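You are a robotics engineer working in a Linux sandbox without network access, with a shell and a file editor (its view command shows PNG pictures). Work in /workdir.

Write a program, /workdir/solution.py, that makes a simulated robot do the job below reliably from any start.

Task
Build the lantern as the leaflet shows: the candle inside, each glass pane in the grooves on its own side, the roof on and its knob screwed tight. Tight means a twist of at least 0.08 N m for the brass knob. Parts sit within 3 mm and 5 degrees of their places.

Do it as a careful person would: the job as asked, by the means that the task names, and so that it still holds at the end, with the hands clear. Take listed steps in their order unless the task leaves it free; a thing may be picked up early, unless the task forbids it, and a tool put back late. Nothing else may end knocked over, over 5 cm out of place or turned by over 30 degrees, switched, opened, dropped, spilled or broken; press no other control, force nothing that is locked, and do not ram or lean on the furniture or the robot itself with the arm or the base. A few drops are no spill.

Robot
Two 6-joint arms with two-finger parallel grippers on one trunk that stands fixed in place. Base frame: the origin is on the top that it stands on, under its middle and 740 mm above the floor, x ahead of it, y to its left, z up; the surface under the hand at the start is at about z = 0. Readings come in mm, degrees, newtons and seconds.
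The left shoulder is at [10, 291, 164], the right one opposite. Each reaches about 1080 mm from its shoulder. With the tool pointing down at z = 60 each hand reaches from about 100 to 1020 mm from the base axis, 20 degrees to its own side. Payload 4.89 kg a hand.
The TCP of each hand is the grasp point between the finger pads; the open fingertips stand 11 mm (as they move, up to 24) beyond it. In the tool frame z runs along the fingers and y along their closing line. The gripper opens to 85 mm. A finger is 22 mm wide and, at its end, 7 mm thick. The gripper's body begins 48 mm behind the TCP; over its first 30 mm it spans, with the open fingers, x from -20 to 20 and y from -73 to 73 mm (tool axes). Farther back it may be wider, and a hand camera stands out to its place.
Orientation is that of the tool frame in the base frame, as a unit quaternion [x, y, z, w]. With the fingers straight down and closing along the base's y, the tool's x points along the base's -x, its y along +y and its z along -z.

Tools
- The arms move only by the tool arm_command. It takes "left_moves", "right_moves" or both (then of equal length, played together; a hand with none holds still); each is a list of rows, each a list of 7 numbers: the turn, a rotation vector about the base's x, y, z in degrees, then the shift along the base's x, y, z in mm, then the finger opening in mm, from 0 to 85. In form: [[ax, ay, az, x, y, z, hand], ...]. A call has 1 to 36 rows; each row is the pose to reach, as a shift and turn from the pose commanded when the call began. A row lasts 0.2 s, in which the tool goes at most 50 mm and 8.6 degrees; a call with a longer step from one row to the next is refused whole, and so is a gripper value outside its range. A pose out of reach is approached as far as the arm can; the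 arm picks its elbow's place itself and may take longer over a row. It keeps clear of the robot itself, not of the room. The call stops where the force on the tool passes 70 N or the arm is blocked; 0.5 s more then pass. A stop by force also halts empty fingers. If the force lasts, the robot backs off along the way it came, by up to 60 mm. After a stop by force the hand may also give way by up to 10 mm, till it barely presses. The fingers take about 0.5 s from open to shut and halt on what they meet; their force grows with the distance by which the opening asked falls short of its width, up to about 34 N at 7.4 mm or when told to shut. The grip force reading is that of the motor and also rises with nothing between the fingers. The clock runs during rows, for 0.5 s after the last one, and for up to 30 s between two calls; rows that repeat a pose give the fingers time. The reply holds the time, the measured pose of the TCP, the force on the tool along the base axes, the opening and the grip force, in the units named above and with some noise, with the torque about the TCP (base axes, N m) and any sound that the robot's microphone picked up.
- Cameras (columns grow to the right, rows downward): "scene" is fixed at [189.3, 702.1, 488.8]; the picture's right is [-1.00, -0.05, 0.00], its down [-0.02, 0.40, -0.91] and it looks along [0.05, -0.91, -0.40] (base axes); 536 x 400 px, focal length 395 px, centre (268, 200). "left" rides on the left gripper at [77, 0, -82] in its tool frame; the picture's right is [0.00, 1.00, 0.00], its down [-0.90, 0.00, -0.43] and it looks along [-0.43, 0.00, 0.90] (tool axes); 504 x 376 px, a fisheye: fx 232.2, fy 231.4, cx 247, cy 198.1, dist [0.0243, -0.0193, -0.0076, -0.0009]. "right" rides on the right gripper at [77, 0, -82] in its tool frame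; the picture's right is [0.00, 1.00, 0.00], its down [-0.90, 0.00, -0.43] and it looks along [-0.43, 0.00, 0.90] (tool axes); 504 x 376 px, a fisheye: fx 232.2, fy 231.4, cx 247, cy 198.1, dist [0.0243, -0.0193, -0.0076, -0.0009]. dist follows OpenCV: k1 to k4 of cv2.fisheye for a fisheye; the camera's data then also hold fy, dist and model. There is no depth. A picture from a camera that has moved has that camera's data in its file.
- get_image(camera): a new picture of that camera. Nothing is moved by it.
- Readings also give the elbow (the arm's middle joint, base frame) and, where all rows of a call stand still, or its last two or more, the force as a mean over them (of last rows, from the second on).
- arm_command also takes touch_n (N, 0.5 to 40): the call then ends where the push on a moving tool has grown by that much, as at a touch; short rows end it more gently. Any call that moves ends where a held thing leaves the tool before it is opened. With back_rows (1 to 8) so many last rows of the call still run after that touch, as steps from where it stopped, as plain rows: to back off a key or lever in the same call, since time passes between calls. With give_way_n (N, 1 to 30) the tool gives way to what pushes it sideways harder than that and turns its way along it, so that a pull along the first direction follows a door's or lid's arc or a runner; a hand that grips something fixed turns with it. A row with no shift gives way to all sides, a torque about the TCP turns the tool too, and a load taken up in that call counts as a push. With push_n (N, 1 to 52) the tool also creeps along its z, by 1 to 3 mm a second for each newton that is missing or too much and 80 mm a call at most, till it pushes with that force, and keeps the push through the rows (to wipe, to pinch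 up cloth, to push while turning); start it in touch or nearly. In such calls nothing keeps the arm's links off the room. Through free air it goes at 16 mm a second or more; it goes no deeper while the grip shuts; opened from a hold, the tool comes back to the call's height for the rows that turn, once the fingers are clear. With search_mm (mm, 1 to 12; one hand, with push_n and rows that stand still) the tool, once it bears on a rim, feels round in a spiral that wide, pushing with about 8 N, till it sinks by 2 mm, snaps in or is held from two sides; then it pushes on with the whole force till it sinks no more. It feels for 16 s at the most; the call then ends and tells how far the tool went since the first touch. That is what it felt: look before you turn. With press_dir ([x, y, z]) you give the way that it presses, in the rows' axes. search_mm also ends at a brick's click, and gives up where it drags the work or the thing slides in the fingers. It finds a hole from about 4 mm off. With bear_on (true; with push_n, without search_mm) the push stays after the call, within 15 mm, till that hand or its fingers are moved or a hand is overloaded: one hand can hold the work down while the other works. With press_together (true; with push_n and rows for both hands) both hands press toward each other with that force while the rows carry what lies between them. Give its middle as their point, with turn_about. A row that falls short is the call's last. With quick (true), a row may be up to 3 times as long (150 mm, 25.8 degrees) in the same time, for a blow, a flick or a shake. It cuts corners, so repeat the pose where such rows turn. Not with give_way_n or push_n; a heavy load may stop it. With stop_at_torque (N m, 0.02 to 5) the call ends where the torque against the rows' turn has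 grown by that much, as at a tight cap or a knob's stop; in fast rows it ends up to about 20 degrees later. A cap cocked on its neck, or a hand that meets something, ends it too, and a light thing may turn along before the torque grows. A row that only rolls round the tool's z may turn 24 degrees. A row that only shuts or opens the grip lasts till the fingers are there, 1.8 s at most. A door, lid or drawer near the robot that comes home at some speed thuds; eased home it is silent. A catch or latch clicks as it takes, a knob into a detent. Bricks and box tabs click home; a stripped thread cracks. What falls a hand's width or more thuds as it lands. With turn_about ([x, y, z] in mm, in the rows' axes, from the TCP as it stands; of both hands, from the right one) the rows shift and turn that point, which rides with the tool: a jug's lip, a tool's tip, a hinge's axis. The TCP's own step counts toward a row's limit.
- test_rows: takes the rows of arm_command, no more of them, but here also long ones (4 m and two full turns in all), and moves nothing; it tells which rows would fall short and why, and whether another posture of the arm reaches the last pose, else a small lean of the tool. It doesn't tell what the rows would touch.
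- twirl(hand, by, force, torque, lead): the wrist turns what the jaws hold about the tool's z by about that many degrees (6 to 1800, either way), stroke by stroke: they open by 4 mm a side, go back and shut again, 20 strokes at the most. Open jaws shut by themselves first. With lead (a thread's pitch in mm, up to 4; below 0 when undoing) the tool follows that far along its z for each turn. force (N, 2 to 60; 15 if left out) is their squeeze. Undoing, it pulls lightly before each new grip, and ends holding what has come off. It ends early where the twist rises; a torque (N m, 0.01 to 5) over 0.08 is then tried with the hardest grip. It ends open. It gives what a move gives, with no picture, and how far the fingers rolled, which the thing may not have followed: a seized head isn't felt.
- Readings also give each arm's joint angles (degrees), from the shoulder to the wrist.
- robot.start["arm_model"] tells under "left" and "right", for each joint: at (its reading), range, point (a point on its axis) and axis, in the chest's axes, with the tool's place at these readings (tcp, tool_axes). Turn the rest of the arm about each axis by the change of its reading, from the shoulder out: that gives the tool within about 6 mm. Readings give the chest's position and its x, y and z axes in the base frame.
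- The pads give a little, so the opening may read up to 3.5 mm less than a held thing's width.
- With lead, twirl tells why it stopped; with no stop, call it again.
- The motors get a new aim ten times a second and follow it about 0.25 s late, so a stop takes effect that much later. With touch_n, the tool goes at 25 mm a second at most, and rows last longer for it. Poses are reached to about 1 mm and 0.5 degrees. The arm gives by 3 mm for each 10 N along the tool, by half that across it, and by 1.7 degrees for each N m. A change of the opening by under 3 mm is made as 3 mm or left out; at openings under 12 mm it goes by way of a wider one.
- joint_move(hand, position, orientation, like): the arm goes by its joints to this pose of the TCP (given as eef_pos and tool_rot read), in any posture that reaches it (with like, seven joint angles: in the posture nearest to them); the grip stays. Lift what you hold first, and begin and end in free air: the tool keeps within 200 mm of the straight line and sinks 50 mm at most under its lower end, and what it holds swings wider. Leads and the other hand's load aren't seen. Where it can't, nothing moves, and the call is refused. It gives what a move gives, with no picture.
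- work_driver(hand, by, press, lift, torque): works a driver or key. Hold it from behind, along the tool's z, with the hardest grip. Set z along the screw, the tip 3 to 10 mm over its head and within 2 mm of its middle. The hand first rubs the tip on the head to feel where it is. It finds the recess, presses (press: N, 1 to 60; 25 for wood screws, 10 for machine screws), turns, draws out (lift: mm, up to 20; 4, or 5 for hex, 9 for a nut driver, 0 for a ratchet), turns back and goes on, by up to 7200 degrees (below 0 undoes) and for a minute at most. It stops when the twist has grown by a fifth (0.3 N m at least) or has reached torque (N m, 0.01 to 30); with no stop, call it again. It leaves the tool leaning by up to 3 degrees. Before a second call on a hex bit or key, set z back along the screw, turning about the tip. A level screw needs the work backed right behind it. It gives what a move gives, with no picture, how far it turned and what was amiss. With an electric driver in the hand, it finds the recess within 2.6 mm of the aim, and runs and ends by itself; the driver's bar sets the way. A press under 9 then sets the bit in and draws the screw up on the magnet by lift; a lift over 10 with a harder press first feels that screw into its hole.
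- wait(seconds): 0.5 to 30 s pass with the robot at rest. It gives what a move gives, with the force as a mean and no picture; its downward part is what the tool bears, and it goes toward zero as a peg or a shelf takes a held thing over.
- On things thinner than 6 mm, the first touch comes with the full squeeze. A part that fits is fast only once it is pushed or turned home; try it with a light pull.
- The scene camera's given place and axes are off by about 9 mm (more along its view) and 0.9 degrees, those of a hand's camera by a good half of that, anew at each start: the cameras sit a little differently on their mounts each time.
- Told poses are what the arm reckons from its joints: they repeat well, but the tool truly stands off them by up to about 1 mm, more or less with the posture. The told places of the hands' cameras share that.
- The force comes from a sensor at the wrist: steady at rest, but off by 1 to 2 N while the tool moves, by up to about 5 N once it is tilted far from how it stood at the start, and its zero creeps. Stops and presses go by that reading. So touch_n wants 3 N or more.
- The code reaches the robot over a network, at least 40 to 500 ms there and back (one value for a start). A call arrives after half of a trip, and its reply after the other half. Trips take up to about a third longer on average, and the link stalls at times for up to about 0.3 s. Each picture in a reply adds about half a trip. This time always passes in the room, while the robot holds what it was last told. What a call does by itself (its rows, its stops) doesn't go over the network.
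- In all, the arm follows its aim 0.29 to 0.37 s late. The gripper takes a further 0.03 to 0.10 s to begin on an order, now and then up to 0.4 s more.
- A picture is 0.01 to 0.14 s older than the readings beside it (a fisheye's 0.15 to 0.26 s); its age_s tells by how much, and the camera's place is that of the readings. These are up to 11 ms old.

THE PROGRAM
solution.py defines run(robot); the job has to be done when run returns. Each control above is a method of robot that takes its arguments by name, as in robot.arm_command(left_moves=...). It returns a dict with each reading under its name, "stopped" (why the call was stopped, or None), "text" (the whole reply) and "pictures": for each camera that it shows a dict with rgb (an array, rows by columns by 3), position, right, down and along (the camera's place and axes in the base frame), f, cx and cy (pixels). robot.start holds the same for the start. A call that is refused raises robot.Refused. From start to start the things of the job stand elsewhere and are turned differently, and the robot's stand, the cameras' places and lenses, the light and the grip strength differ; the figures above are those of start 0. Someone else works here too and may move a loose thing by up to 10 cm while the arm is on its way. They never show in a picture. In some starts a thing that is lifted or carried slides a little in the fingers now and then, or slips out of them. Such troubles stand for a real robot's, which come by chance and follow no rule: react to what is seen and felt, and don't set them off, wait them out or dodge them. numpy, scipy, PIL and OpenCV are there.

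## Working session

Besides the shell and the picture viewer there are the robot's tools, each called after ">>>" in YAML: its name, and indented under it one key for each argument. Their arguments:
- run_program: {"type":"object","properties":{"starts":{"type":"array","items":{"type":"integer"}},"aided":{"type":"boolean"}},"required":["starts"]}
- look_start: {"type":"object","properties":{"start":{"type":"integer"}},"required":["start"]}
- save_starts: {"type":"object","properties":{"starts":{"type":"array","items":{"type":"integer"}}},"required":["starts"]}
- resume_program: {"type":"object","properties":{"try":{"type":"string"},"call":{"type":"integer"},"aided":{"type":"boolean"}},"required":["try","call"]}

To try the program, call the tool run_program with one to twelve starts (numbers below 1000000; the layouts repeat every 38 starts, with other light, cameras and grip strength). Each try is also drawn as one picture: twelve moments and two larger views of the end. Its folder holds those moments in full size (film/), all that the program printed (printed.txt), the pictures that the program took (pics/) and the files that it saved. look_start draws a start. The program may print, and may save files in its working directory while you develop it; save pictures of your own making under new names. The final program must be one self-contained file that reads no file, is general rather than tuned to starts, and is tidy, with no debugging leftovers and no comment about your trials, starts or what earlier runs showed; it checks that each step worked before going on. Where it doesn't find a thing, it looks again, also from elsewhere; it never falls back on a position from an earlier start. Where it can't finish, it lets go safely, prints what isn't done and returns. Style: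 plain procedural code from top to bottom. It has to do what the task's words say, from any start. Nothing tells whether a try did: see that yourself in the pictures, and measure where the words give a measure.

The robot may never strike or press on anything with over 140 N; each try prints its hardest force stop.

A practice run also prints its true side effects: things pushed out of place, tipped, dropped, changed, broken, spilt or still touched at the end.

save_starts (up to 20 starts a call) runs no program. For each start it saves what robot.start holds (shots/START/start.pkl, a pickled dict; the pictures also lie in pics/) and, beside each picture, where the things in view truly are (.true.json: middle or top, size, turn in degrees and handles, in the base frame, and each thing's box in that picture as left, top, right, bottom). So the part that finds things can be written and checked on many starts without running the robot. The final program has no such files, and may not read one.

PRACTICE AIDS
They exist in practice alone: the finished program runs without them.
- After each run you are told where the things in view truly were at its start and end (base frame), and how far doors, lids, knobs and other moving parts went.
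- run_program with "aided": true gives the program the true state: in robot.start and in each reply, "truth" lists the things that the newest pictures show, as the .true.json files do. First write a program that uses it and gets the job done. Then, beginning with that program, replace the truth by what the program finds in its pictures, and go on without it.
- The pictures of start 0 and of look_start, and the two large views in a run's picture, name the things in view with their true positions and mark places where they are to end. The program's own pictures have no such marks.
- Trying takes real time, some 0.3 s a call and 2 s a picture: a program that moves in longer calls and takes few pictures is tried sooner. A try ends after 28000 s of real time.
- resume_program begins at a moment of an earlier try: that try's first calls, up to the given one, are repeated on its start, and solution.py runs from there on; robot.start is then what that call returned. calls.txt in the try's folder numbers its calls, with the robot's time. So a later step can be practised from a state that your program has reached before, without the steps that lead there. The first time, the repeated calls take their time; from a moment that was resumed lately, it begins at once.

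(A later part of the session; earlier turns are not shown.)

```bash
cd /workdir/dev; cat find.py fit.py survey.py
```

```text
# ---------------------------------------------------------------- finding things by their colours

def ramp(values, low, high):
    return np.clip((values - low) / (high - low), 0, 1)


def colour_maps(view):
    """How much each pixel looks like each of COLOURS, judged against the table's wood."""
    if "colours" not in view:
        rgb = cv2.GaussianBlur(view["rgb"].astype(np.float32), (0, 0), 0.7) + 6
        tones = np.log(np.dstack([rgb.mean(2), rgb[..., 0] / rgb[..., 1], rgb[..., 2] / rgb[..., 1]]))
        woody = (tones[..., 0] > 4.2) & (np.abs(tones[..., 1] - 0.25) < 0.2) & (np.abs(tones[..., 2] + 0.5) < 0.3)
        light, red, blue = np.moveaxis(tones - np.median(tones[woody], 0), 2, 0)
        tint = red + 0.17 * light
        neutral = ramp(np.abs(tint), 0.2, 0.12)
        crimson = ramp(red + blue, 0.36, 0.48) * ramp(red, 0.25, 0.35)
        view["colours"] = np.dstack([
            crimson,
            neutral * ramp(blue, -0.17, -0.32) * ramp(light, -0.9, -0.6),
            ramp(tint, -0.16, -0.28) * ramp(blue, 0.1, 0.0),
            ramp(blue, 0.5, 0.62),
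            ramp(blue, 0.18, 0.28) * ramp(blue, 0.6, 0.5) * ramp(light, -0.1, 0.15),
            ramp(light, -0.45, -0.7) * ramp(tint, 0.25, 0.15) * ramp(red, -0.1, 0.0),
            ramp(red + blue, 0.16, 0.3) * ramp(light, -0.2, -0.45) * ramp(tint, 0.2, 0.1) * ramp(red, -0.08, 0.0),
            ramp(tint, 0.12, 0.2) * (1 - crimson),
            ramp(blue - red / 2, -0.2, -0.5),
            neutral * ramp(np.abs(blue), 0.22, 0.12) * ramp(light, -0.7, -0.45)])
    return view["colours"]


def marks_of(name):
    """Groups of points of a thing that show a colour (weight above zero) or must not show it."""
    sloping, tint = np.tan(np.radians(36)), COLOUR_OF.get(name)
    return {
        "base": [("dark", 0.7, ring(63.6, 22, 4, 45)), ("dark", -0.7, ring(45, 22, 4)), ("yellow", 0.3, ring(21.5, 27))],
        "candle": [("white", 1, ring(13, 16)), ("white", -2, ring(31, 10))],
        "knob": [("yellow", 1, np.r_[ring(7, 16), [16 * UP]]), ("yellow", -1, ring(20, 16)), ("yellow", -1, [55 * UP])],
        "roof": [("copper", 1, np.r_[ring(74, 10, 4, 45), ring(52, 10, 4), ring(30, 22)]),
                 ("copper", -1, np.r_[ring(74, 10, 4, 17), ring(74, 10, 4, -17)])],
        "post": [("dark", 1, lattice([0], [0], [40, 70, 100, 125])), ("dark", -0.5, ring(18, 125))],
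        "pane": [(tint, 1, np.r_[lattice([-35, 35], [0], [30, 55, 80, 100]), lattice([-12, 12], [0], [100])]),
                 (tint, -0.5, np.r_[lattice([-50, 50], [0], [70, 100]), lattice([-35, 35], [-14, 14], [100])])],
        "leaflet": [("white", 1, [(x, (z - 133) * sloping, z) for x in (-195, -70, 70, 195) for z in (16, 70, 125)]),
                    ("wood", 1, np.r_[lattice([-180, -60, 60, 180], [-112], [0]), lattice([-228, 228], [-85], [0])]),
                    ("white", -1, [(x, (z - 133) * sloping, z) for x in (-228, 228) for z in (16, 70)])],
    }[kind(name)]


def votes(views, points, screens):
    """Share of the views that show each colour at the points."""
    total, count = 0, 0.3
    for view in views:
        nearness = 400 / np.maximum(np.linalg.norm(points - view["pose"][:3, 3], axis=-1), 300)
        weight = (unhidden(view, points, screens + blocks(view["load"])) * nearness ** 2)[..., None]
        total, count = total + weight * sample(colour_maps(view), project(view, points)), count + weight
    return total / count


def mark_score(name, pose, views):
    """How well the thing's marks match the pictures at this pose."""
    screens = blocks(state["things"], [name])
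    return sum(weight * votes(views, apply(pose, points)[None], screens)[..., COLOURS.index(colour)].mean()
               for colour, weight, points in marks_of(name))


def survey_grid(views, centre, half, pitch, screens):
    return {"views": views, "centre": centre, "half": half, "pitch": pitch, "screens": screens, "levels": {}}


def score_map(grid, marks, yaw):
    """How well the marks, turned by yaw, match the pictures with their origin at each grid point."""
    score = 0
    for colour, weight, points in marks:
        for x, y, z in np.asarray(points) @ spin(yaw).T:
            if z not in grid["levels"]:
                level = votes(grid["views"], level_grid(grid["centre"], grid["half"], grid["pitch"], z), grid["screens"])
                grid["levels"][z] = dict(zip(COLOURS, cv2.split(level.astype(np.float32))))
            level = grid["levels"][z][colour]
            shift = np.array([[1, 0, -x / grid["pitch"]], [0, 1, -y / grid["pitch"]]])
            score = score + cv2.warpAffine(level, shift, level.shape[::-1]) * (weight / len(points))
    return score


def best_match(grid, marks, yaws, taken=()):
    """Pose and score of the marks' best match, away from the places that are taken."""
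    scores = np.array([score_map(grid, marks, yaw) for yaw in yaws])
    places = level_grid(grid["centre"], grid["half"], grid["pitch"], 0)
    for place, radius in taken:
        scores[:, np.linalg.norm(places - at_height(place, 0), axis=-1) < radius] = -1
    k, row, column = np.unravel_index(np.argmax(scores), scores.shape)
    return standing(places[row, column], yaws[k]), float(scores[k, row, column])

# ---------------------------------------------------------------- fitting a thing's edges to pictures

def box(x, y, low, high):
    return lattice([-x, x], [-y, y], [low, high])


def turned_body(*profile):
    return np.concatenate([ring(radius, z, 36) for radius, z in profile])


BODIES = {"post": np.r_[box(8, 8, 2.5, 130), box(5.5, 5.5, 0, 1)], "pane": box(41, 1.5, 0, 108), "roof": box(60, 60, 0, 13),
          "candle": turned_body((19, 0), (19, 16)),
          "knob": turned_body((7.5, 0), (11, 9.5), (12.8, 13), (12.8, 18), (11.8, 22), (9.5, 25), (6, 26))}
HOLDER_TOP = {"post": 22, "pane": 20}
ENDS = {"post": (8, 2.5, 130, (-6, -4.5, 4.5, 6)), "pane": (41, 0, 108, (-0.6, 0, 0.6))}


def edge_points(corners, centre, pitch=0.75):
    """Points along a closed polygon; each row is the point, the edge's direction and its outer side."""
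    rows = []
    for a, b in zip(corners, np.roll(corners, -1, 0)):
        count = max(1, int(np.linalg.norm(b - a) / pitch))
        points = a + (b - a) * ((np.arange(count) + 0.5) / count)[:, None]
        rows.append(np.stack(np.broadcast_arrays(points, (b - a) / np.linalg.norm(b - a), points - centre), 1))
    return np.concatenate(rows)


def outline(body, eye):
    """Silhouette of a convex body as seen from the eye."""
    centre = body.mean(0)
    axes = np.linalg.svd((centre - eye)[None])[2]
    local = (body - eye) @ axes.T
    hull = cv2.convexHull((local[:, 1:] / local[:, :1]).astype(np.float32), returnPoints=False)[:, 0]
    return edge_points(body[hull], centre)


def free_sockets():
    return [socket for socket in SOCKETS if not any(np.allclose(socket, place) for place in state["built"].values())]


def in_holder(pose):
    return 3 < pose[2, 3] < 9 and lean_of(pose) < 10


def body_of(name, pose):
    """The points that span a thing, less the foot that a holder hides; of a lying post, those of its lit upper face."""
    body = BODIES[kind(name)].copy()
    if kind(name) == "post" and lean_of(pose) > 40:
        return body[body[:, 1] > 0]
    if kind(name) in ("post", "pane") and in_holder(pose):
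        body[:, 2] = np.maximum(body[:, 2], HOLDER_TOP[kind(name)] - pose[2, 3])
    return body


def edges_of(name, pose, eye):
    """Edges of a thing that show from the eye, in its own frame; the lantern's are those of its upper parts."""
    eye = apply(np.linalg.inv(pose), eye)
    if name != "base":
        return outline(body_of(name, pose), eye)
    tops = ["roof"] if "roof" in state["built"] else [post for post in POSTS if post in state["built"]]
    return np.concatenate([outline(apply(state["built"][top], body_of(top, state["built"][top])), eye) for top in tops] +
                          [edge_points(apply(socket, ring(11.67, 18, 4, 45)), apply(socket, 18 * UP))
                           for socket in free_sockets()])


def lantern_at(pose):
    return {"base": pose, **{name: pose @ place for name, place in state["built"].items()}}


def screens_for(name, pose, view):
    """Blocks that may hide a thing which stands at the pose."""
    if name == "base":
        return blocks({**state["things"], **view["load"], **lantern_at(pose)})
    return blocks({**state["things"], **view["load"]}, [name]) + blocks({name: pose})[1:]


def shade_of(name, pose, view):
    """A picture in which the thing is darker than what lies around it."""
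    rgb = view["rgb"].astype(np.float32)
    if kind(name) == "post" and lean_of(pose) > 40:
        return np.log(rgb + 6) @ np.float32([-1, 2, -1])
    if name == "roof" or name == "base" and "roof" in state["built"]:
        return -np.log((rgb[..., 0] + 6) / (rgb[..., 1] + 6)) - 0.2 * np.log(rgb.mean(2) + 6)
    if kind(name) in ("base", "post"):
        return rgb.max(2) / np.percentile(rgb.max(2), 75)
    if name == "candle":
        return -0.5 * rgb[..., 2] / np.percentile(rgb[..., 2], 75)
    channel, sign = {"red": (0, -1), "green": (0, 1), "blue": (2, -1), "yellow": (2, 1), "brass": (2, 1)}[COLOUR_OF[name]]
    return sign * np.log((rgb[..., channel] + 20) / (rgb[..., 1] + 20))


def find_edges(view, shade, edges, reach):
    """For each model point, the nearby pixel at which the shade rises most toward the outer side."""
    pixels = project(view, edges[:, 0])
    along = project(view, edges[:, 0] + 0.1 * edges[:, 1]) - pixels
    along /= np.linalg.norm(along, axis=1)[:, None] + 1e-9
    normal = along[:, ::-1] * [1, -1]
    normal *= np.sign(((project(view, edges[:, 0] + 0.01 * edges[:, 2]) - pixels) * normal).sum(1))[:, None]
    offsets = np.arange(-reach - 1, reach + 1.01, 0.25)
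    spots = pixels[:, None] + offsets[None, :, None] * normal[:, None]
    profile = sum(sample(shade, spots + k * along[:, None], cv2.INTER_CUBIC) for k in (-0.8, 0, 0.8)) / 3
    rise = cv2.GaussianBlur(profile[:, 4:] - profile[:, :-4], (9, 1), 1.5)
    offsets = offsets[2:-2]
    best = np.argmax((rise * (1 - 0.4 * (offsets / (reach + 1)) ** 2))[:, 1:-1], 1) + 1
    before, peak, after = (rise[np.arange(len(best)), best + k] for k in (-1, 0, 1))
    bend = np.minimum(before - 2 * peak + after, -1e-9)
    found = offsets[best] + 0.25 * np.clip((before - after) / (2 * bend), -2, 2)
    return pixels + normal * found[:, None], normal, (peak > 0.03) & (np.abs(found) < reach)


def fit_edges(views, name, pose, spread, reaches=(5, 2.5, 1.5), about=None):
    """Pose at which a thing's edges lie on the pictured ones, and for each view the share of its edges that do.

    spread tells how far it may be off along and about its own axes, or those of the frame about.
    """
    spread, about = vec(*spread), pose if about is None else about
    free = np.flatnonzero(spread)
    shades = [shade_of(name, pose, view) for view in views]

    def posed(values):
        full = np.zeros(6)
        full[free] = values[:-1]
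        return moved(pose, about, full[:3], full[3:])

    def distances(values):
        return [((project(view, apply(posed(values), points)) - pixels) * normal).sum(1) + values[-1]
                for view, points, pixels, normal in seen]

    def misfit(values):
        apart = np.concatenate(distances(values)) / scatter
        return np.r_[np.sign(apart) * np.sqrt(np.log1p(apart ** 2) * 20 / len(apart)), values / np.r_[spread[free], 0.3]]

    values = np.zeros(len(free) + 1)
    for reach in reaches:
        seen, totals, now, scatter = [], [], posed(values), reach / 4
        for view, shade in zip(views, shades):
            edges = edges_of(name, now, view["pose"][:3, 3])
            points = apply(now, edges[:, 0])
            chosen = np.unique(np.round(project(view, points)), axis=0, return_index=True)[1]
            edges = edges[chosen[unhidden(view, points[chosen], screens_for(name, now, view))]]
            if len(edges):
                placed = edges @ now[:3, :3].T + [now[:3, 3], np.zeros(3), np.zeros(3)]
                pixels, normal, good = find_edges(view, shade, placed, reach)
                seen.append((view, edges[good, 0], pixels[good], normal[good]))
                totals.append(len(edges))
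        if sum(len(entry[1]) for entry in seen) < 15:
            return pose, np.zeros(1)
        values = least_squares(misfit, values, max_nfev=15).x
    return posed(values), np.array([(np.abs(apart) < 0.8).sum() for apart in distances(values)]) / np.maximum(totals, 15)


def colour_steps(view, points, offsets):
    """How sharply the colour changes down the picture through the points, where it does not do so beside them."""
    light, pixels = np.log(view["rgb"].astype(np.float32) + 20), project(view, points)
    beside = np.array([pixels[np.argmin(pixels[:, 0])] - [9, 0], pixels[np.argmax(pixels[:, 0])] + [9, 0]])
    profiles = [sample(light, line[:, None] + offsets[:, None] * [0, 1], cv2.INTER_CUBIC).mean(0)
                for line in (pixels, beside)]
    inner, outer = (cv2.GaussianBlur(np.gradient(profile, offsets, axis=0), (1, 21), 3) for profile in profiles)
    steps = np.minimum(np.linalg.norm(inner, axis=1), np.linalg.norm(inner - outer, axis=1))
    return np.sqrt(steps / (steps.max() + 0.02))


def fit_ends(view, name, pose, about, spread):
    """Pose of a long part that the hand's camera sees end-on, from the three corners that show.

    spread tells how far it may be off along x and z and about y of the frame about.
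    """
    half, foot, top, across = ENDS[kind(name)]
    foot = max(foot, body_of(name, pose)[:, 2].min())
    facing = pose @ standing([0, 0, 0], 90 * round(heading(apply(np.linalg.inv(pose), view["pose"][:3, 3])) / 90))
    trials = lattice(np.linspace(-2.5, 2.5, 15), np.linspace(-4.8, 0.2, 76), np.linspace(-2.5, 2.5, 61)) * spread
    sine, cosine = np.sin(np.radians(trials[:, 2])), np.cos(np.radians(trials[:, 2]))
    score = (np.exp(-(trials[:, 1:] / [1.5, 0.7]) ** 2) @ [0.05, 0.4]
             - np.abs(trials / spread) ** [2, 1, 2] @ [0.08, 0.1, 0.08])
    offsets = np.arange(-70, 70, 0.25)
    for x, z, weight, blur in ((half, foot, 1.7, 0.1), (half, top, 1, 7), (-half, top, 1, 7)):
        a, b, c = apply(np.linalg.inv(about) @ facing, [x, 0, z])
        corners = np.stack([trials[:, 0] + a * cosine + c * sine, b + 0 * sine, trials[:, 1] + c * cosine - a * sine], 1)
        rows = (project(view, apply(about, corners)) - project(view, apply(about, [a, b, c])))[:, 1]
        steps = gaussian_filter1d(colour_steps(view, apply(facing, lattice([x], across, [z])), offsets), blur)
        score += weight * np.interp(rows, offsets, steps, 0, 0)
    x, z, pitch = trials[np.argmax(score)]
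    return moved(pose, about, [x, 0, z], [0, pitch, 0])


def groove_evidence(views, pose):
    """For each side of a post, how strongly the pictures show a groove in its top and one along its face."""
    evidence = np.zeros((2, 4))
    for view in views:
        light = np.log(view["rgb"].astype(np.float32).mean(2) + 6)
        for side in range(4):
            face = pose @ standing([0, 0, 0], 90 * side)
            eye = apply(np.linalg.inv(face), view["pose"][:3, 3])
            lines = [lattice([5, 6, 7], [0], [130])]
            if eye[0] > 40:
                lines.append(lattice([8], [0], np.arange(80, 128, 4)))
            for where, line in enumerate(lines):
                points = apply(face, line + lattice([0], [0, -5, 5], [0])[:, None])
                seen = unhidden(view, points[0], blocks(state["things"]))
                middle, left, right = sample(light, project(view, points))
                if seen.any():
                    evidence[where, side] += np.minimum(np.abs(middle - left), np.abs(middle - right))[seen].mean()
    return evidence


def turn_to_grooves(views, pose):
    """A post's pose, turned so that its two grooves face along its own x and y."""
    notches, furrows = groove_evidence(views, pose)
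    if not in_holder(pose) and np.sort(notches)[2:].sum() < 0.55:
        raise Trouble("a post has no grooves at its upper end")
    lead = notches + furrows - np.roll(notches + furrows, 2)
    sureness = np.minimum(lead, np.roll(lead, -1))
    if sureness.max() < 0.05:
        raise Trouble("cannot tell where a post's grooves are")
    return pose @ standing([0, 0, 0], 90 * np.argmax(sureness))

# ---------------------------------------------------------------- surveying the table

YAWS = {"base": range(0, 90, 4), "roof": range(0, 90, 5), "pane": range(0, 180, 5), "leaflet": range(-140, -39, 3)}
LEAST_SCORE = {"base": 0.5, "roof": 0.55, "pane": 0.25, "post": 0.5, "candle": 0.45, "knob": 0.3, "leaflet": 1.3}
HOLDER = {"post": "rack", "pane": "tray"}
FIRST_GUESSES = {"post": [(0, yaw) for yaw in (0, 18, -18, 36, -36)], "pane": [(0, 0), (4, 0), (-4, 0), (0, 6), (0, -6)]}
OVERVIEWS = [(230, 0, 330), (330, 280, 310), (460, 280, 350), (420, 40, 350)]


def spread_of(name, shift):
    """How far a standing thing may be off: in place, in lean and in yaw."""
    return shift, shift, 0, 2.0 * (kind(name) == "pane"), 0, 0 if name in ("candle", "knob") else shift


def best_fit(views, name, pose, shift, reaches=(5, 2.5, 1.5)):
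    """The best of the fits that begin a little to the sides of the pose or turned from it."""
    starts = [pose @ standing([0, y, 0], yaw) for y, yaw in FIRST_GUESSES.get(kind(name), [(0, 0)])]
    return max((fit_edges(views, name, start, spread_of(name, shift), reaches) for start in starts),
               key=lambda fit: fit[1].mean())


def refine(name, pose, views):
    """Fit a roughly placed thing to the views that are nearest to it."""
    centre = apply(pose, UP * BLOCKS[kind(name)][-1][3])[None]
    views = [view for view in views if unhidden(view, centre, screens_for(name, pose, view))[0] or name == "base"]
    views = sorted(views, key=lambda view: np.linalg.norm(view["pose"][:3, 3] - centre))[:5]
    return best_fit(views, name, pose, 10, (7, 4, 2, 1.5))


def stand_on_table_or_holder(name, pose, views):
    """Fit a thing at the heights at which it can stand: a pane in its tray, a post in its rack or on the table."""
    heights = {"pane": [6], "post": [6, 0, 22]}.get(kind(name), [0])
    lead = 0.02 if name in state["doubtful"] else 0.09
    return max((refine(name, at_level(pose, z), views) for z in heights),
               key=lambda fit: fit[1].mean() + lead * in_holder(fit[0]))


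def record(name, pose):
    things = state["things"]
    things.update(lantern_at(pose) if name == "base" else {name: pose})
    if kind(name) in HOLDER and name not in state["doubtful"] and in_holder(pose):
        things[f"{HOLDER[kind(name)]} of {name}"] = standing(at_height(pose[:3, 3], 0), yaw_of(pose))


def lantern_marks():
    if "roof" in state["built"]:
        return [(colour, weight, apply(state["built"]["roof"], points)) for colour, weight, points in marks_of("roof")]
    marks = marks_of("base")
    for name, place in state["built"].items():
        if kind(name) == "post":
            marks += [(colour, weight, apply(place, points)) for colour, weight, points in marks_of(name)]
    total = sum(max(0, weight) for _, weight, _ in marks)
    return [(colour, weight / total, points) for colour, weight, points in marks]


def robot_places():
    """Middle and radius of the robot's own feet."""
    return [(np.zeros(3), 65)] + [(state[hand]["shoulder"], 85) for hand in HANDS]


def find_all(views):
    """Find the lantern, the leaflet and all loose parts anew in the views; returns whether the lantern was seen."""
    things, middle = state["things"], vec(340, -20, 0)
    earlier, state["views"] = things.get("base"), views
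    held = [state[hand]["held"]["name"] for hand in HANDS if state[hand]["held"]]
    loose = [name for name in ("roof", *PANES, *POSTS[::-1], "candle", "knob")
             if name not in state["built"] and name not in held]
    for name in ("base", "leaflet", *state["built"], *loose):
        things.pop(name, None)
    pose, score = best_match(survey_grid(views, middle, vec(440, 640), 7, []), marks_of("leaflet"), YAWS["leaflet"])
    if score > LEAST_SCORE["leaflet"]:
        things["leaflet"] = pose @ frame(133 * UP, turn([54, 0, 0]))
    grid = survey_grid(views, middle, vec(360, 620), 4, blocks(things, [n for n in things if n != "leaflet"]))
    yaws = YAWS["base"] if earlier is None else yaw_of(earlier) + np.arange(-44, 45, 4)
    pose, score = best_match(grid, lantern_marks(), yaws)
    if score < LEAST_SCORE["base"] * (0.7 if state["built"] else 1):
        if earlier is not None:
            record("base", earlier)
        return False
    record("base", refine("base", pose, views)[0])
    taken = robot_places() + [(things[name][:3, 3], 18) for name in state["built"]]
    for name in loose:
        astray = kind(name) == "post" and name in state["doubtful"]
        if astray or name == "candle" or name == "knob" and "candle" not in loose:
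            grid = survey_grid(views, middle, vec(360, 620), 4, blocks(things) + STAND)
        misleading = [(things["base"][:3, 3], 25 if astray else 75)]
        while name not in things and len(misleading) < 4:
            pose, score = best_match(grid, marks_of(name), YAWS.get(kind(name), [0]), taken + misleading)
            if score < LEAST_SCORE[kind(name)]:
                break
            misleading.append((pose[:3, 3], 25))
            pose, shares = stand_on_table_or_holder(name, pose, views)
            if shares.mean() > (0.45 if kind(name) == "post" else 0.3):
                record(name, pose)
                taken.append((pose[:3, 3], 28))
    return True


def overview(hand, attempt):
    """Pictures of the hand's half of the table from above; each attempt takes them from other places."""
    views, aside = [], spin(100 * attempt) @ vec(0, 70 * (attempt > 0), 0)
    for x, y, z in OVERVIEWS:
        pose = pointing_down((vec(x, y, z) + aside) * [1, SIDE[hand], 1], 0)
        if clearance(hand, [pose], state[hand]["gap"], load=load_of(hand))[0] > 0:
            travel(hand, pose)
            views.append(look(hand))
    return views


def calibrate_camera(hand):
    """Find the errors of the hand's camera; returns the pictures that were taken for that."""
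    side = SIDE[hand]
    for aside in (0, -70, 50):
        views = []
        for x, y, z, yaw in ((330, 100, 330, 0), (300, 100, 200, 110), (300, 100, 200, 0),
                             (300, 100, 200, -110), (300, 0, 200, 0)):
            go(hand, pointing_down([x, (y + aside) * side, z], yaw * side))
            views.append(look(hand))
        fix, matches = calibrate(views)
        if matches >= 70:
            state[hand]["fix"] = fix
            return [{**view, **corrected(view["picture"], fix)} for view in views]
    raise Trouble(f"the {hand} camera's pictures of the table do not agree")


def first_survey():
    """Calibrate both hand cameras and find everything on the table, looking from more places while a part is missing."""
    for hand in HANDS:
        go(hand, raised(state[hand]["aim"], 330))
    go("right", pointing_down([330, -250, 400], 0), parked("right"))
    views = calibrate_camera("left")
    go("left", pointing_down([280, 120, 380], 0), parked("left"))
    views += calibrate_camera("right")
    for attempt in range(3):
        views += overview("right", attempt) + overview("left", attempt)
        if find_all(views) and all(name in state["things"] for name in PARTS):
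            break
    if "base" not in state["things"]:
        raise Trouble("the base is not to be seen")
```

```bash
cd /workdir/dev; cat job.py
```

```text
# ---------------------------------------------------------------- choosing how to move a part

# Where a part is gripped, at which turns of the hand, how wide it is there and how far the fingers open for it.
GRIP_HEIGHT = {"candle": 28.5, "post": 110, "pane": 94, "roof": 56, "knob": 26}
GRIP_EVERY = {"candle": 15, "post": 90, "pane": 180, "roof": 15, "knob": 15}
WIDTH = {"candle": 37, "post": 16, "pane": 3, "roof": 28, "knob": 25.5}
OPENING = {"candle": 58, "post": 36, "pane": 24, "roof": 50, "knob": 45}
# How deep it goes in, from how high its place is looked at, the force of a touch, the step of a search,
# and how far above its seat it counts as in.
DEPTH = {"candle": 7, "post": 18, "pane": 112, "roof": 9, "knob": 5}
LOOK_FROM = {"candle": 15, "post": 65, "pane": 30, "roof": 20, "knob": 15}
TOUCH = {"candle": 4, "post": 7, "pane": 5, "roof": 6, "knob": 4}
PLAY = {"candle": 1.2, "post": 1.8, "pane": 1.2, "roof": 1.1, "knob": 1.1}
SHORTFALL = {"candle": 4, "post": 6, "pane": 10, "roof": 3, "knob": 1.8}
# Leeways for look_at_load(), and the offsets that are tried when a part does not go in at once.
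JUST_GRIPPED, CARRIED, JUST_SOUNDED, SOUNDED = (1.2, 0.3, 0.02), (0.4, 6, 0.6), (0.4, 0.5, 1.5), (0.4, 0.5, 0.6)
SEARCHES = ([(0, 0), (1.2, 0), (-1.2, 0), (0, 0.8), (0, -0.8), (0, 0)],
            [(0, 0), (2.4, 0), (-2.4, 0), (1, 1), (-1, -1), (1, -1), (-1, 1), (0, 1.8), (0, -1.8), (0, 0)])


def grips_of(name):
    """Poses of the tool, in the part's frame, at which it can hold the part; each with how awkward that is."""
    return [(abs(lean) + 10 * (name == "roof" and yaw % 90 > 0),
             pointing_down([0, 0, GRIP_HEIGHT[kind(name)] - 12], yaw)
             @ frame([0, 0, 0], turn([0, lean, 0])) @ frame(-12 * UP))
            for lean in (0, -15, 15, -28) for yaw in range(0, 360, GRIP_EVERY[kind(name)])]


def places_of(name, first_side=None):
    """Poses in the base's frame at which the part is where it belongs."""
    if kind(name) == "post":
        return free_sockets()
    if kind(name) == "pane":
        side = 90 * (PANES.index(name) + (state["first side"] if first_side is None else first_side))
        return [standing(spin(side) @ vec(0, -45, 22), side + flip) for flip in (0, 180)]
    height = {"candle": 22, "roof": 125, "knob": 184}[name]
    return [standing(height * UP, yaw) for yaw in range(0, 360, 90 if name == "roof" else 60)]


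def column_room(hand, poses, name, grips):
    """Room for the hand on its way straight between each of the poses and the height at which it carries the part."""
    level, gap = travel_height(GRIP_HEIGHT[kind(name)]), OPENING[kind(name)]
    lower = [shifted(pose, UP * t * max(0, level - pose[2, 3])) for pose in poses for t in (0, 0.25, 0.55)]
    loads = [load_spheres(name, grip) for grip in grips]
    return np.minimum(clearance(hand, lower, gap, [name]).reshape(-1, 3).min(1),
                      clearance(hand, [raised(pose, level) for pose in poses], gap, [name], loads))


def turn_cost(a, b):
    return 0.008 * abs(wrap(heading(a[:3, 1]) - heading(b[:3, 1])))


def best_place(hand, name, grip, places):
    """Merit of the best of the places for a part that is held with this grip, and that place."""
    poses = [state["things"]["base"] @ place @ grip for place in places]
    room = column_room(hand, poses, name, [grip])
    merits = [min(r, 12) - turn_cost(pose, pointing_down([0, 0, 0], 0)) for r, pose in zip(room, poses)]
    return max(merits), places[int(np.argmax(merits))]


def best_grip(name, places):
    """Merit of the best way to take the part to one of the places, with the hand and the grip for it."""
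    best = (-np.inf, None, None)
    for hand in HANDS:
        grips = grips_of(name)
        poses = [state["things"][name] @ grip for _, grip in grips]
        rooms = column_room(hand, poses, name, [grip for _, grip in grips])
        merits = [min(room, 12) - 0.4 * cost - turn_cost(pose, state[hand]["aim"]) - (state[hand]["aim"][2, 3] > 600) * 2
                  - 4 * sum(gap_between(pose, failed)[1] < 20 for failed in state["failed grips"])
                  for room, (cost, _), pose in zip(rooms, grips, poses)]
        for k in np.argsort(merits)[::-1]:
            if merits[k] > best[0]:
                shortage = min(0, best_place(hand, name, grips[k][1], places)[0] - 10)
                best = max(best, (merits[k] + shortage, hand, grips[k][1]), key=lambda way: way[0])
    return best


def roomiest(hand, poses):
    """The first of the poses that leaves the hand enough room, or else the one that leaves most."""
    load = load_of(hand)
    poses = [raised(pose, travel_height(hang_of(pose, load))) for pose in poses]
    return poses[int(np.argmax(np.minimum(clearance(hand, poses, state[hand]["gap"], load=load), 10)))]


def level_shift(pose, x, y):
    """The tool's pose shifted along the level directions of its own x and y."""
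    across = pose[:3, 1] * [1, 1, 0]
    return shifted(pose, x * np.cross(UP, across) + y * across)


# ---------------------------------------------------------------- taking a part

def locate(name, views, shift, least=0.35):
    """Correct the pose of a thing that stands about where it was last seen."""
    pose, shares = fit_edges(views, name, state["things"][name], spread_of(name, shift))
    if shares.min() < least:
        raise Trouble(f"the {name} is not where it was")
    record(name, pose)
    return pose


def holds(hand):
    return abs(reading(hand, "finger_gap") - state[hand]["held"]["width"]) < 2


def check_hold(hand):
    if not holds(hand):
        raise Trouble(f"the {state[hand]['held']['name']} is not between the fingers")


def look_at_load(hand, leeway=CARRIED):
    """Take a picture and correct from it how the part sits in the fingers.

    leeway is how far it may be off their middle, have slid down and have swung; a short part swings more.
    """
    check_hold(hand)
    held, view = state[hand]["held"], look(hand)
    name, across = held["name"], view["tool"][:3, 1]
    pose = view["load"][name]
    pads = frame(apply(pose, UP * (GRIP_HEIGHT[kind(name)] - 10)), np.stack([np.cross(across, UP), across, UP], 1))
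    x, z, pitch = leeway
    if kind(name) in ENDS:
        pose = fit_ends(view, name, pose, pads, vec(x, z, pitch))
    else:
        yaw, pitch = float(name == "roof"), 8 * pitch * (name != "knob")
        starts = [moved(pose, pads, [0, 0, dz], [0, angle, 0])
                  for dz, angle in ((0, 0), (-z, 0), (0, 2 * pitch), (0, -2 * pitch))]
        slid, better = max((fit_edges([view], name, start, (x, 0.4, z, 0.3, pitch, 4 * yaw), (10, 5, 2.5, 1.5), pads)
                            for start in starts), key=lambda fit: fit[1][0])
        pose, share = fit_edges([view], name, pose, (x, 0.4, 0.3, 0.2, 0.1, yaw), (2.5, 1.5), pads)
        if better[0] > share[0] + 0.1:
            pose = slid
    held["grip"] = np.linalg.inv(pose) @ view["tool"]
    view["load"][name] = pose
    return view


def upright_grip(pose, grip):
    """The tool's pose for a grip on a part that leans a little: at its place on the part, but not leaning with it."""
    return frame(apply(pose, grip[:3, 3]), spin(yaw_of(pose)) @ grip[:3, :3])


def approach(hand, name, grip):
    """Look at the part from aside and from above; returns its pose and that of the tool for this grip."""
    things, on_table = state["things"], not state[OTHER[hand]]["held"]
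    goal, least = things[name] @ grip, 0.35 if on_table else 0.22
    travel(hand, roomiest(hand, [level_shift(goal, x, y) for x in (-30, 0, 30) for y in (65, -65)]), gap=OPENING[kind(name)])
    views = [look(hand)]
    if on_table:
        seen = refine(name, things[name], views)[0]
        things[name] = seen @ standing([0, 0, 0], 90 * round(wrap(yaw_of(things[name]) - yaw_of(seen)) / 90))
    travel(hand, shifted(upright_grip(locate(name, views, 2, least), grip), 52 * UP))
    views.append(look(hand))
    if on_table and kind(name) in HOLDER:
        things[name] = best_fit(views, name, things[name], 4)[0]
    pose = locate(name, views if kind(name) == "pane" else views[1:], 2, least)
    if kind(name) == "post":
        things[name] = turn_to_grooves(views, pose)
    return things[name], upright_grip(pose, grip)


def weight_on(hand):
    order("wait", seconds=0.6)
    return -reading(hand, "wrist_force")[2]


def grasp(hand, name, pose, goal, origin):
    """Come down over the part to the goal and shut the fingers; origin is where it can be set down again."""
    settle(hand, shifted(goal, 45 * UP), np.zeros(3), 0.7)
    state[hand]["unloaded"] = weight_on(hand)
    go(hand, shifted(state[hand]["aim"], -45 * UP), step=5, touch_n=6)
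    state["handled"].add(name)
    go(hand, gap=0, rest=2)
    state[hand]["held"] = {"name": name, "grip": centred(tool_pose(hand), pose, name), "from": origin,
                           "width": WIDTH[kind(name)], "by top": True}


def take(name):
    """Grip the part in the way that suits its place best, and lift it; a post is first twisted loose in its rack."""
    things = state["things"]
    if name == PANES[0]:
        state["first side"] = max(range(4), key=lambda side: min(
            best_grip(pane, places_of(pane, side))[0] for pane in PANES if pane in things))
    for _ in range(2):
        merit, hand, grip = best_grip(name, places_of(name))
        if merit < -22 - 4 * len(state["failed grips"]):
            raise Trouble(f"no arm can get at the {name}")
        state["hand"] = hand
        state["failed grips"].append(things[name] @ grip)
        pose, goal = approach(hand, name, grip)
        if best_place(hand, name, np.linalg.inv(pose) @ goal, places_of(name))[0] > min(merit, 4):
            break
    grasp(hand, name, pose, goal, goal)
    origin = state[hand]["aim"]
    things.pop(name)
    look_at_load(hand, JUST_GRIPPED)
    if kind(name) == "post":
        go(hand, *[moved(origin, pose, [0, 0, 0], [0, 0, yaw]) for yaw in np.repeat((3, -3, 1.5, 0), 3)])
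    go(hand, shifted(origin, 24 * UP), step=4, rest=0)
    if kind(name) in HOLDER and weight_on(hand) - state[hand]["unloaded"] > 2.9:
        move(hand, origin, step=4, touch_n=6)
        let_go(hand)
        raise Trouble(f"the {HOLDER[kind(name)]} came up with the {name}")
    check_hold(hand)
    state["failed grips"].clear()


def let_go(hand):
    """Open the fingers a little wider than what is between them."""
    state[hand]["held"] = None
    move(hand, shifted(state[hand]["aim"], 0.6 * UP), gap=min(85.0, float(reading(hand, "finger_gap")) + 17), rest=2)


def set_down(hand):
    """Take the held part back to where it came from and leave it there."""
    origin = state[hand]["held"]["from"]
    travel(hand, shifted(origin, 25 * UP))
    move(hand, shifted(origin, -2 * UP), step=2, touch_n=4)
    let_go(hand)
    go(hand, shifted(state[hand]["aim"], 40 * UP), step=15)


def centred(tool, pose, name):
    """The grip on a part that stood at the pose, once the pads have centred and straightened it."""
    grip = np.linalg.inv(pose) @ tool
    across = grip[:3, 1] * [1, 1, 0]
    if kind(name) in ("post", "pane"):
        across = np.round(across)
    across /= np.linalg.norm(across)
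    axes = turn(np.degrees(np.cross(grip[:3, 1], across))) @ grip[:3, :3]
    return frame(grip[:3, 3] - across * (grip[:3, 3] @ across), axes)


# ---------------------------------------------------------------- putting a part in

def settle(hand, goal, point, tolerance):
    """Bring a point that rides with the tool over its goal, trying out the arm's small steps."""
    aim, lags, tried = goal, [], []
    for _ in range(6):
        go(hand, aim)
        reached = apply(tool_pose(hand), point)
        error = np.linalg.norm((reached - apply(goal, point))[:2])
        if error < tolerance:
            return
        tried.append((error, aim))
        lags.append((reached - apply(aim, point)) * [1, 1, 0])
        aim = shifted(goal, -np.mean(lags, 0))
    go(hand, min(tried, key=lambda entry: entry[0])[1])


def seat_for(name, place, views):
    """Where the part has to go: a pane between its two posts as they stand, any other part by the base."""
    seat = state["things"]["base"] @ place
    if kind(name) != "pane":
        return seat
    tops = []
    for post in sorted(POSTS, key=lambda post: np.linalg.norm(state["things"][post][:3, 3] - seat[:3, 3]))[:2]:
        pose, _ = fit_edges(views, post, state["things"][post], (0.3, 0.3, 0, 0.25, 0.25, 1), (2, 1.5))
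        tops.append(apply(pose, 130 * UP))
    yaw = yaw_of(seat) + wrap(heading(tops[1] - tops[0]) - yaw_of(seat), 180)
    return standing(at_height(np.mean(tops, 0), seat[2, 3]), yaw)


def way_in(hand, name, seat):
    """Poses of the tool that take the part from just above the rim to a little below its seat.

    A pane dips one corner into its groove first, eases that post outward and levels out. It then weaves
    to and fro, so that an edge that rides on the lip of its groove drops in.
    """
    grip, depth = state[hand]["held"]["grip"], DEPTH[kind(name)]
    poses = [shifted(seat, UP * (depth + 5)) @ grip]
    if kind(name) == "pane":
        entries = [[seat @ frame([side * (41 + x), 0, depth + z], turn([0, side * tilt, 0]))
                    @ frame([-41 * side, 0, 0]) @ grip
                    for x, z, tilt in ((-1.8, 5, 6), (-1.8, -5, 6), (1.6, -5, 6), (1.6, -5, 0), (0, -7, 0))]
                   for side in (1, -1)]
        stages = max(entries, key=lambda stages: clearance(hand, stages[:2], 3).min())
        poses = stages[:1] + [pose for a, b in zip(stages, stages[1:]) for pose in steps_between(a, b, 1.2, 0.8)]
        poses += [seat @ frame([0, 2.5 * np.sin(k * np.pi / 6), depth - 7 - k]) @ grip for k in range(1, 25)]
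        depth -= 36
    heights = np.r_[np.arange(depth + 4, depth - 6, -1), np.arange(depth - 6, 10, -3), np.arange(min(depth - 6, 10), -6, -1)]
    return poses + [shifted(seat, UP * height) @ grip for height in heights]


def sink(hand, name, seat, poses):
    """Lower the part through the poses till it touches; returns how far above its seat it is then."""
    grip = state[hand]["held"]["grip"]
    settle(hand, poses[0], np.linalg.inv(grip)[:3, 3], 0.3)
    lag = (state[hand]["aim"] - poses[0])[:3, 3]
    move(hand, *[shifted(pose, lag) for pose in poses[1:]], rest=0, touch_n=TOUCH[kind(name)])
    check_hold(hand)
    return (tool_pose(hand) @ np.linalg.inv(grip))[2, 3] - seat[2, 3]


def sound(hand):
    """Touch a free spot of the table with the foot of the held part, to feel how far it has slid in the fingers."""
    arm, held = state[hand], state[hand]["held"]
    part = arm["aim"] @ np.linalg.inv(held["grip"])
    poses = [standing(spot, yaw_of(part)) @ held["grip"] for spot in lattice(range(120, 481, 40), range(-280, 281, 40), [0])]
    rooms = clearance(hand, [shifted(pose, rise * UP) for pose in poses for rise in (0, 50, 110)],
                      arm["gap"], load=load_of(hand))
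    merits = [min(room, 25) - 0.03 * gap_between(pose, part)[0] for room, pose in zip(rooms.reshape(-1, 3).min(1), poses)]
    goal = poses[np.argmax(merits)]
    travel(hand, shifted(goal, 30 * UP))
    if not move(hand, shifted(goal, -55 * UP), step=1, touch_n=4):
        raise Trouble(f"the {held['name']} does not touch the table")
    check_hold(hand)
    held["grip"] = shifted(held["grip"], UP * (tool_pose(hand) @ np.linalg.inv(held["grip"]))[2, 3])
    go(hand, shifted(arm["aim"], 60 * UP), step=15)
    look_at_load(hand, JUST_SOUNDED)


def hover(hand, name, place, leeway):
    """Hold the part just above its place, a long one a little aside, and take a picture."""
    base = state["things"]["base"]
    above = shifted(base @ place @ state[hand]["held"]["grip"], UP * (DEPTH[kind(name)] + LOOK_FROM[kind(name)]))
    asides = [level_shift(above, 0, side * 14 * (kind(name) in ENDS)) for side in (1, -1)]
    travel(hand, min(asides, key=lambda pose: gap_between(pose, base)[0]))
    return look_at_load(hand, leeway)


def feel_in(hand, name, place, search):
    """Look from close by and try the offsets of the search in turn; returns whether the part has gone in."""
    held, depth, long = state[hand]["held"], DEPTH[kind(name)], kind(name) in ENDS
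    views = [hover(hand, name, place, CARRIED)]
    if long and (search is not SEARCHES[0] or held["grip"][2, 3] > GRIP_HEIGHT[kind(name)] + 4):
        sound(hand)
        views = [hover(hand, name, place, SOUNDED)]
    if name != "roof":
        locate("base", views, 1.0, 0.3)
    seat, rim = seat_for(name, place, views), depth
    way = way_in(hand, name, seat)
    top = at_level(way[0], state[hand]["aim"][2, 3])
    go(hand, top, rest=0)
    if long and move(hand, way[0], step=4, rest=0, touch_n=TOUCH[kind(name)]):
        go(hand, top, step=4)
        return False
    for x, y in PLAY[kind(name)] * np.array(search):
        poses = [level_shift(pose, x, y) for pose in way]
        above = sink(hand, name, seat, poses)
        if above < rim - depth + SHORTFALL[kind(name)]:
            return True
        rim = max(rim, above)
        go(hand, raised(state[hand]["aim"], poses[0][2, 3]), step=4, rest=0)
        if kind(name) == "pane" and above < depth - 15:
            break
    return False


def shows(name, pose, view):
    """Whether the picture shows the part at the pose: a pane by its colour, any other part by its edges."""
    if kind(name) == "pane":
        points = apply(pose, lattice([-28, -14, 0, 14, 28], [0], [40, 70, 98]))
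        seen = votes([view], points[None], blocks(state["things"], [name]))
        return seen[..., COLOURS.index(COLOUR_OF[name])].mean() > 0.12
    found, share = fit_edges([view], name, pose, spread_of(name, 2), (3, 1.5))
    return share[0] > 0.45 and gap_between(found, pose)[0] < 5


def confirm(hand, name, place, above):
    """Look at the part's place from above it, at a pane's from beside that, and count the part in if it is there."""
    things = state["things"]
    things[name] = things["base"] @ place
    if kind(name) == "pane":
        above = roomiest(hand, sorted([level_shift(above, 0, y) for y in (65, -65)],
                                      key=lambda pose: -gap_between(pose, things["base"])[0]))
    travel(hand, above)
    if not shows(name, things[name], look(hand)):
        raise Trouble(f"the {name} is not to be seen in its place")
    state["built"][name] = place


def put(hand):
    """Carry the held part to the lantern, feel it into its place, let go and see that it has stayed there."""
    things, held = state["things"], state[hand]["held"]
    name = held["name"]
    place = best_place(hand, name, held["grip"], places_of(name))[1]
    back = -150 if name == "roof" else -60
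    for search in SEARCHES:
        centre = frame(things["base"][:3, 3], (things["base"] @ place @ held["grip"])[:3, :3])
        shifts = ((back, 0), (back, 60), (back, -60), (0, back), (0, -back), (0, 0))
        travel(hand, roomiest(hand, [level_shift(centre, x, y) for x, y in shifts]))
        locate("base", [look_at_load(hand)], 4)
        if feel_in(hand, name, place, search):
            break
    else:
        raise Trouble(f"the {name} does not go in")
    let_go(hand)
    go(hand, shifted(state[hand]["aim"], 52 * UP), step=15)
    confirm(hand, name, place, state[hand]["aim"])


def tighten(hand):
    """Screw the knob down till the wrist feels it go tight."""
    things, built = state["things"], state["built"]
    for _ in range(6):
        poses = [pointing_down(things["knob"][:3, 3] + UP * GRIP_HEIGHT["knob"], yaw) for yaw in range(0, 360, 30)]
        room = np.minimum(column_room(hand, poses, "knob", []), 60)
        goal = poses[int(np.argmax(room + np.roll(room, 2) + np.roll(room, -2)))]
        travel(hand, shifted(goal, 45 * UP), gap=OPENING["knob"])
        view = look(hand)
        locate("base", [view], 4)
        if not shows("knob", things["knob"], view):
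            del built["knob"]
            raise Trouble("the knob is not on the roof")
        goal = frame(things["knob"][:3, 3] + UP * GRIP_HEIGHT["knob"], goal[:3, :3])
        settle(hand, shifted(goal, 30 * UP), np.zeros(3), 0.4)
        go(hand, shifted(state[hand]["aim"], -31 * UP), step=5, touch_n=6)
        reply = order("twirl", hand=hand, by=900, force=15, torque=0.12, lead=1.0)
        state[hand].update(aim=tool_pose(hand), gap=OPENING["knob"])
        built["knob"] = raised(shifted(built["knob"], -UP * abs(reply.get("fingers rolled", 0)) / 360), 178)
        record("base", things["base"])
        go(hand, shifted(state[hand]["aim"], 45 * UP), step=15)
        if "torque asked for" in (reply["stopped"] or ""):
            state["tight"] = True
            return
    raise Trouble("the knob does not go tight")
```

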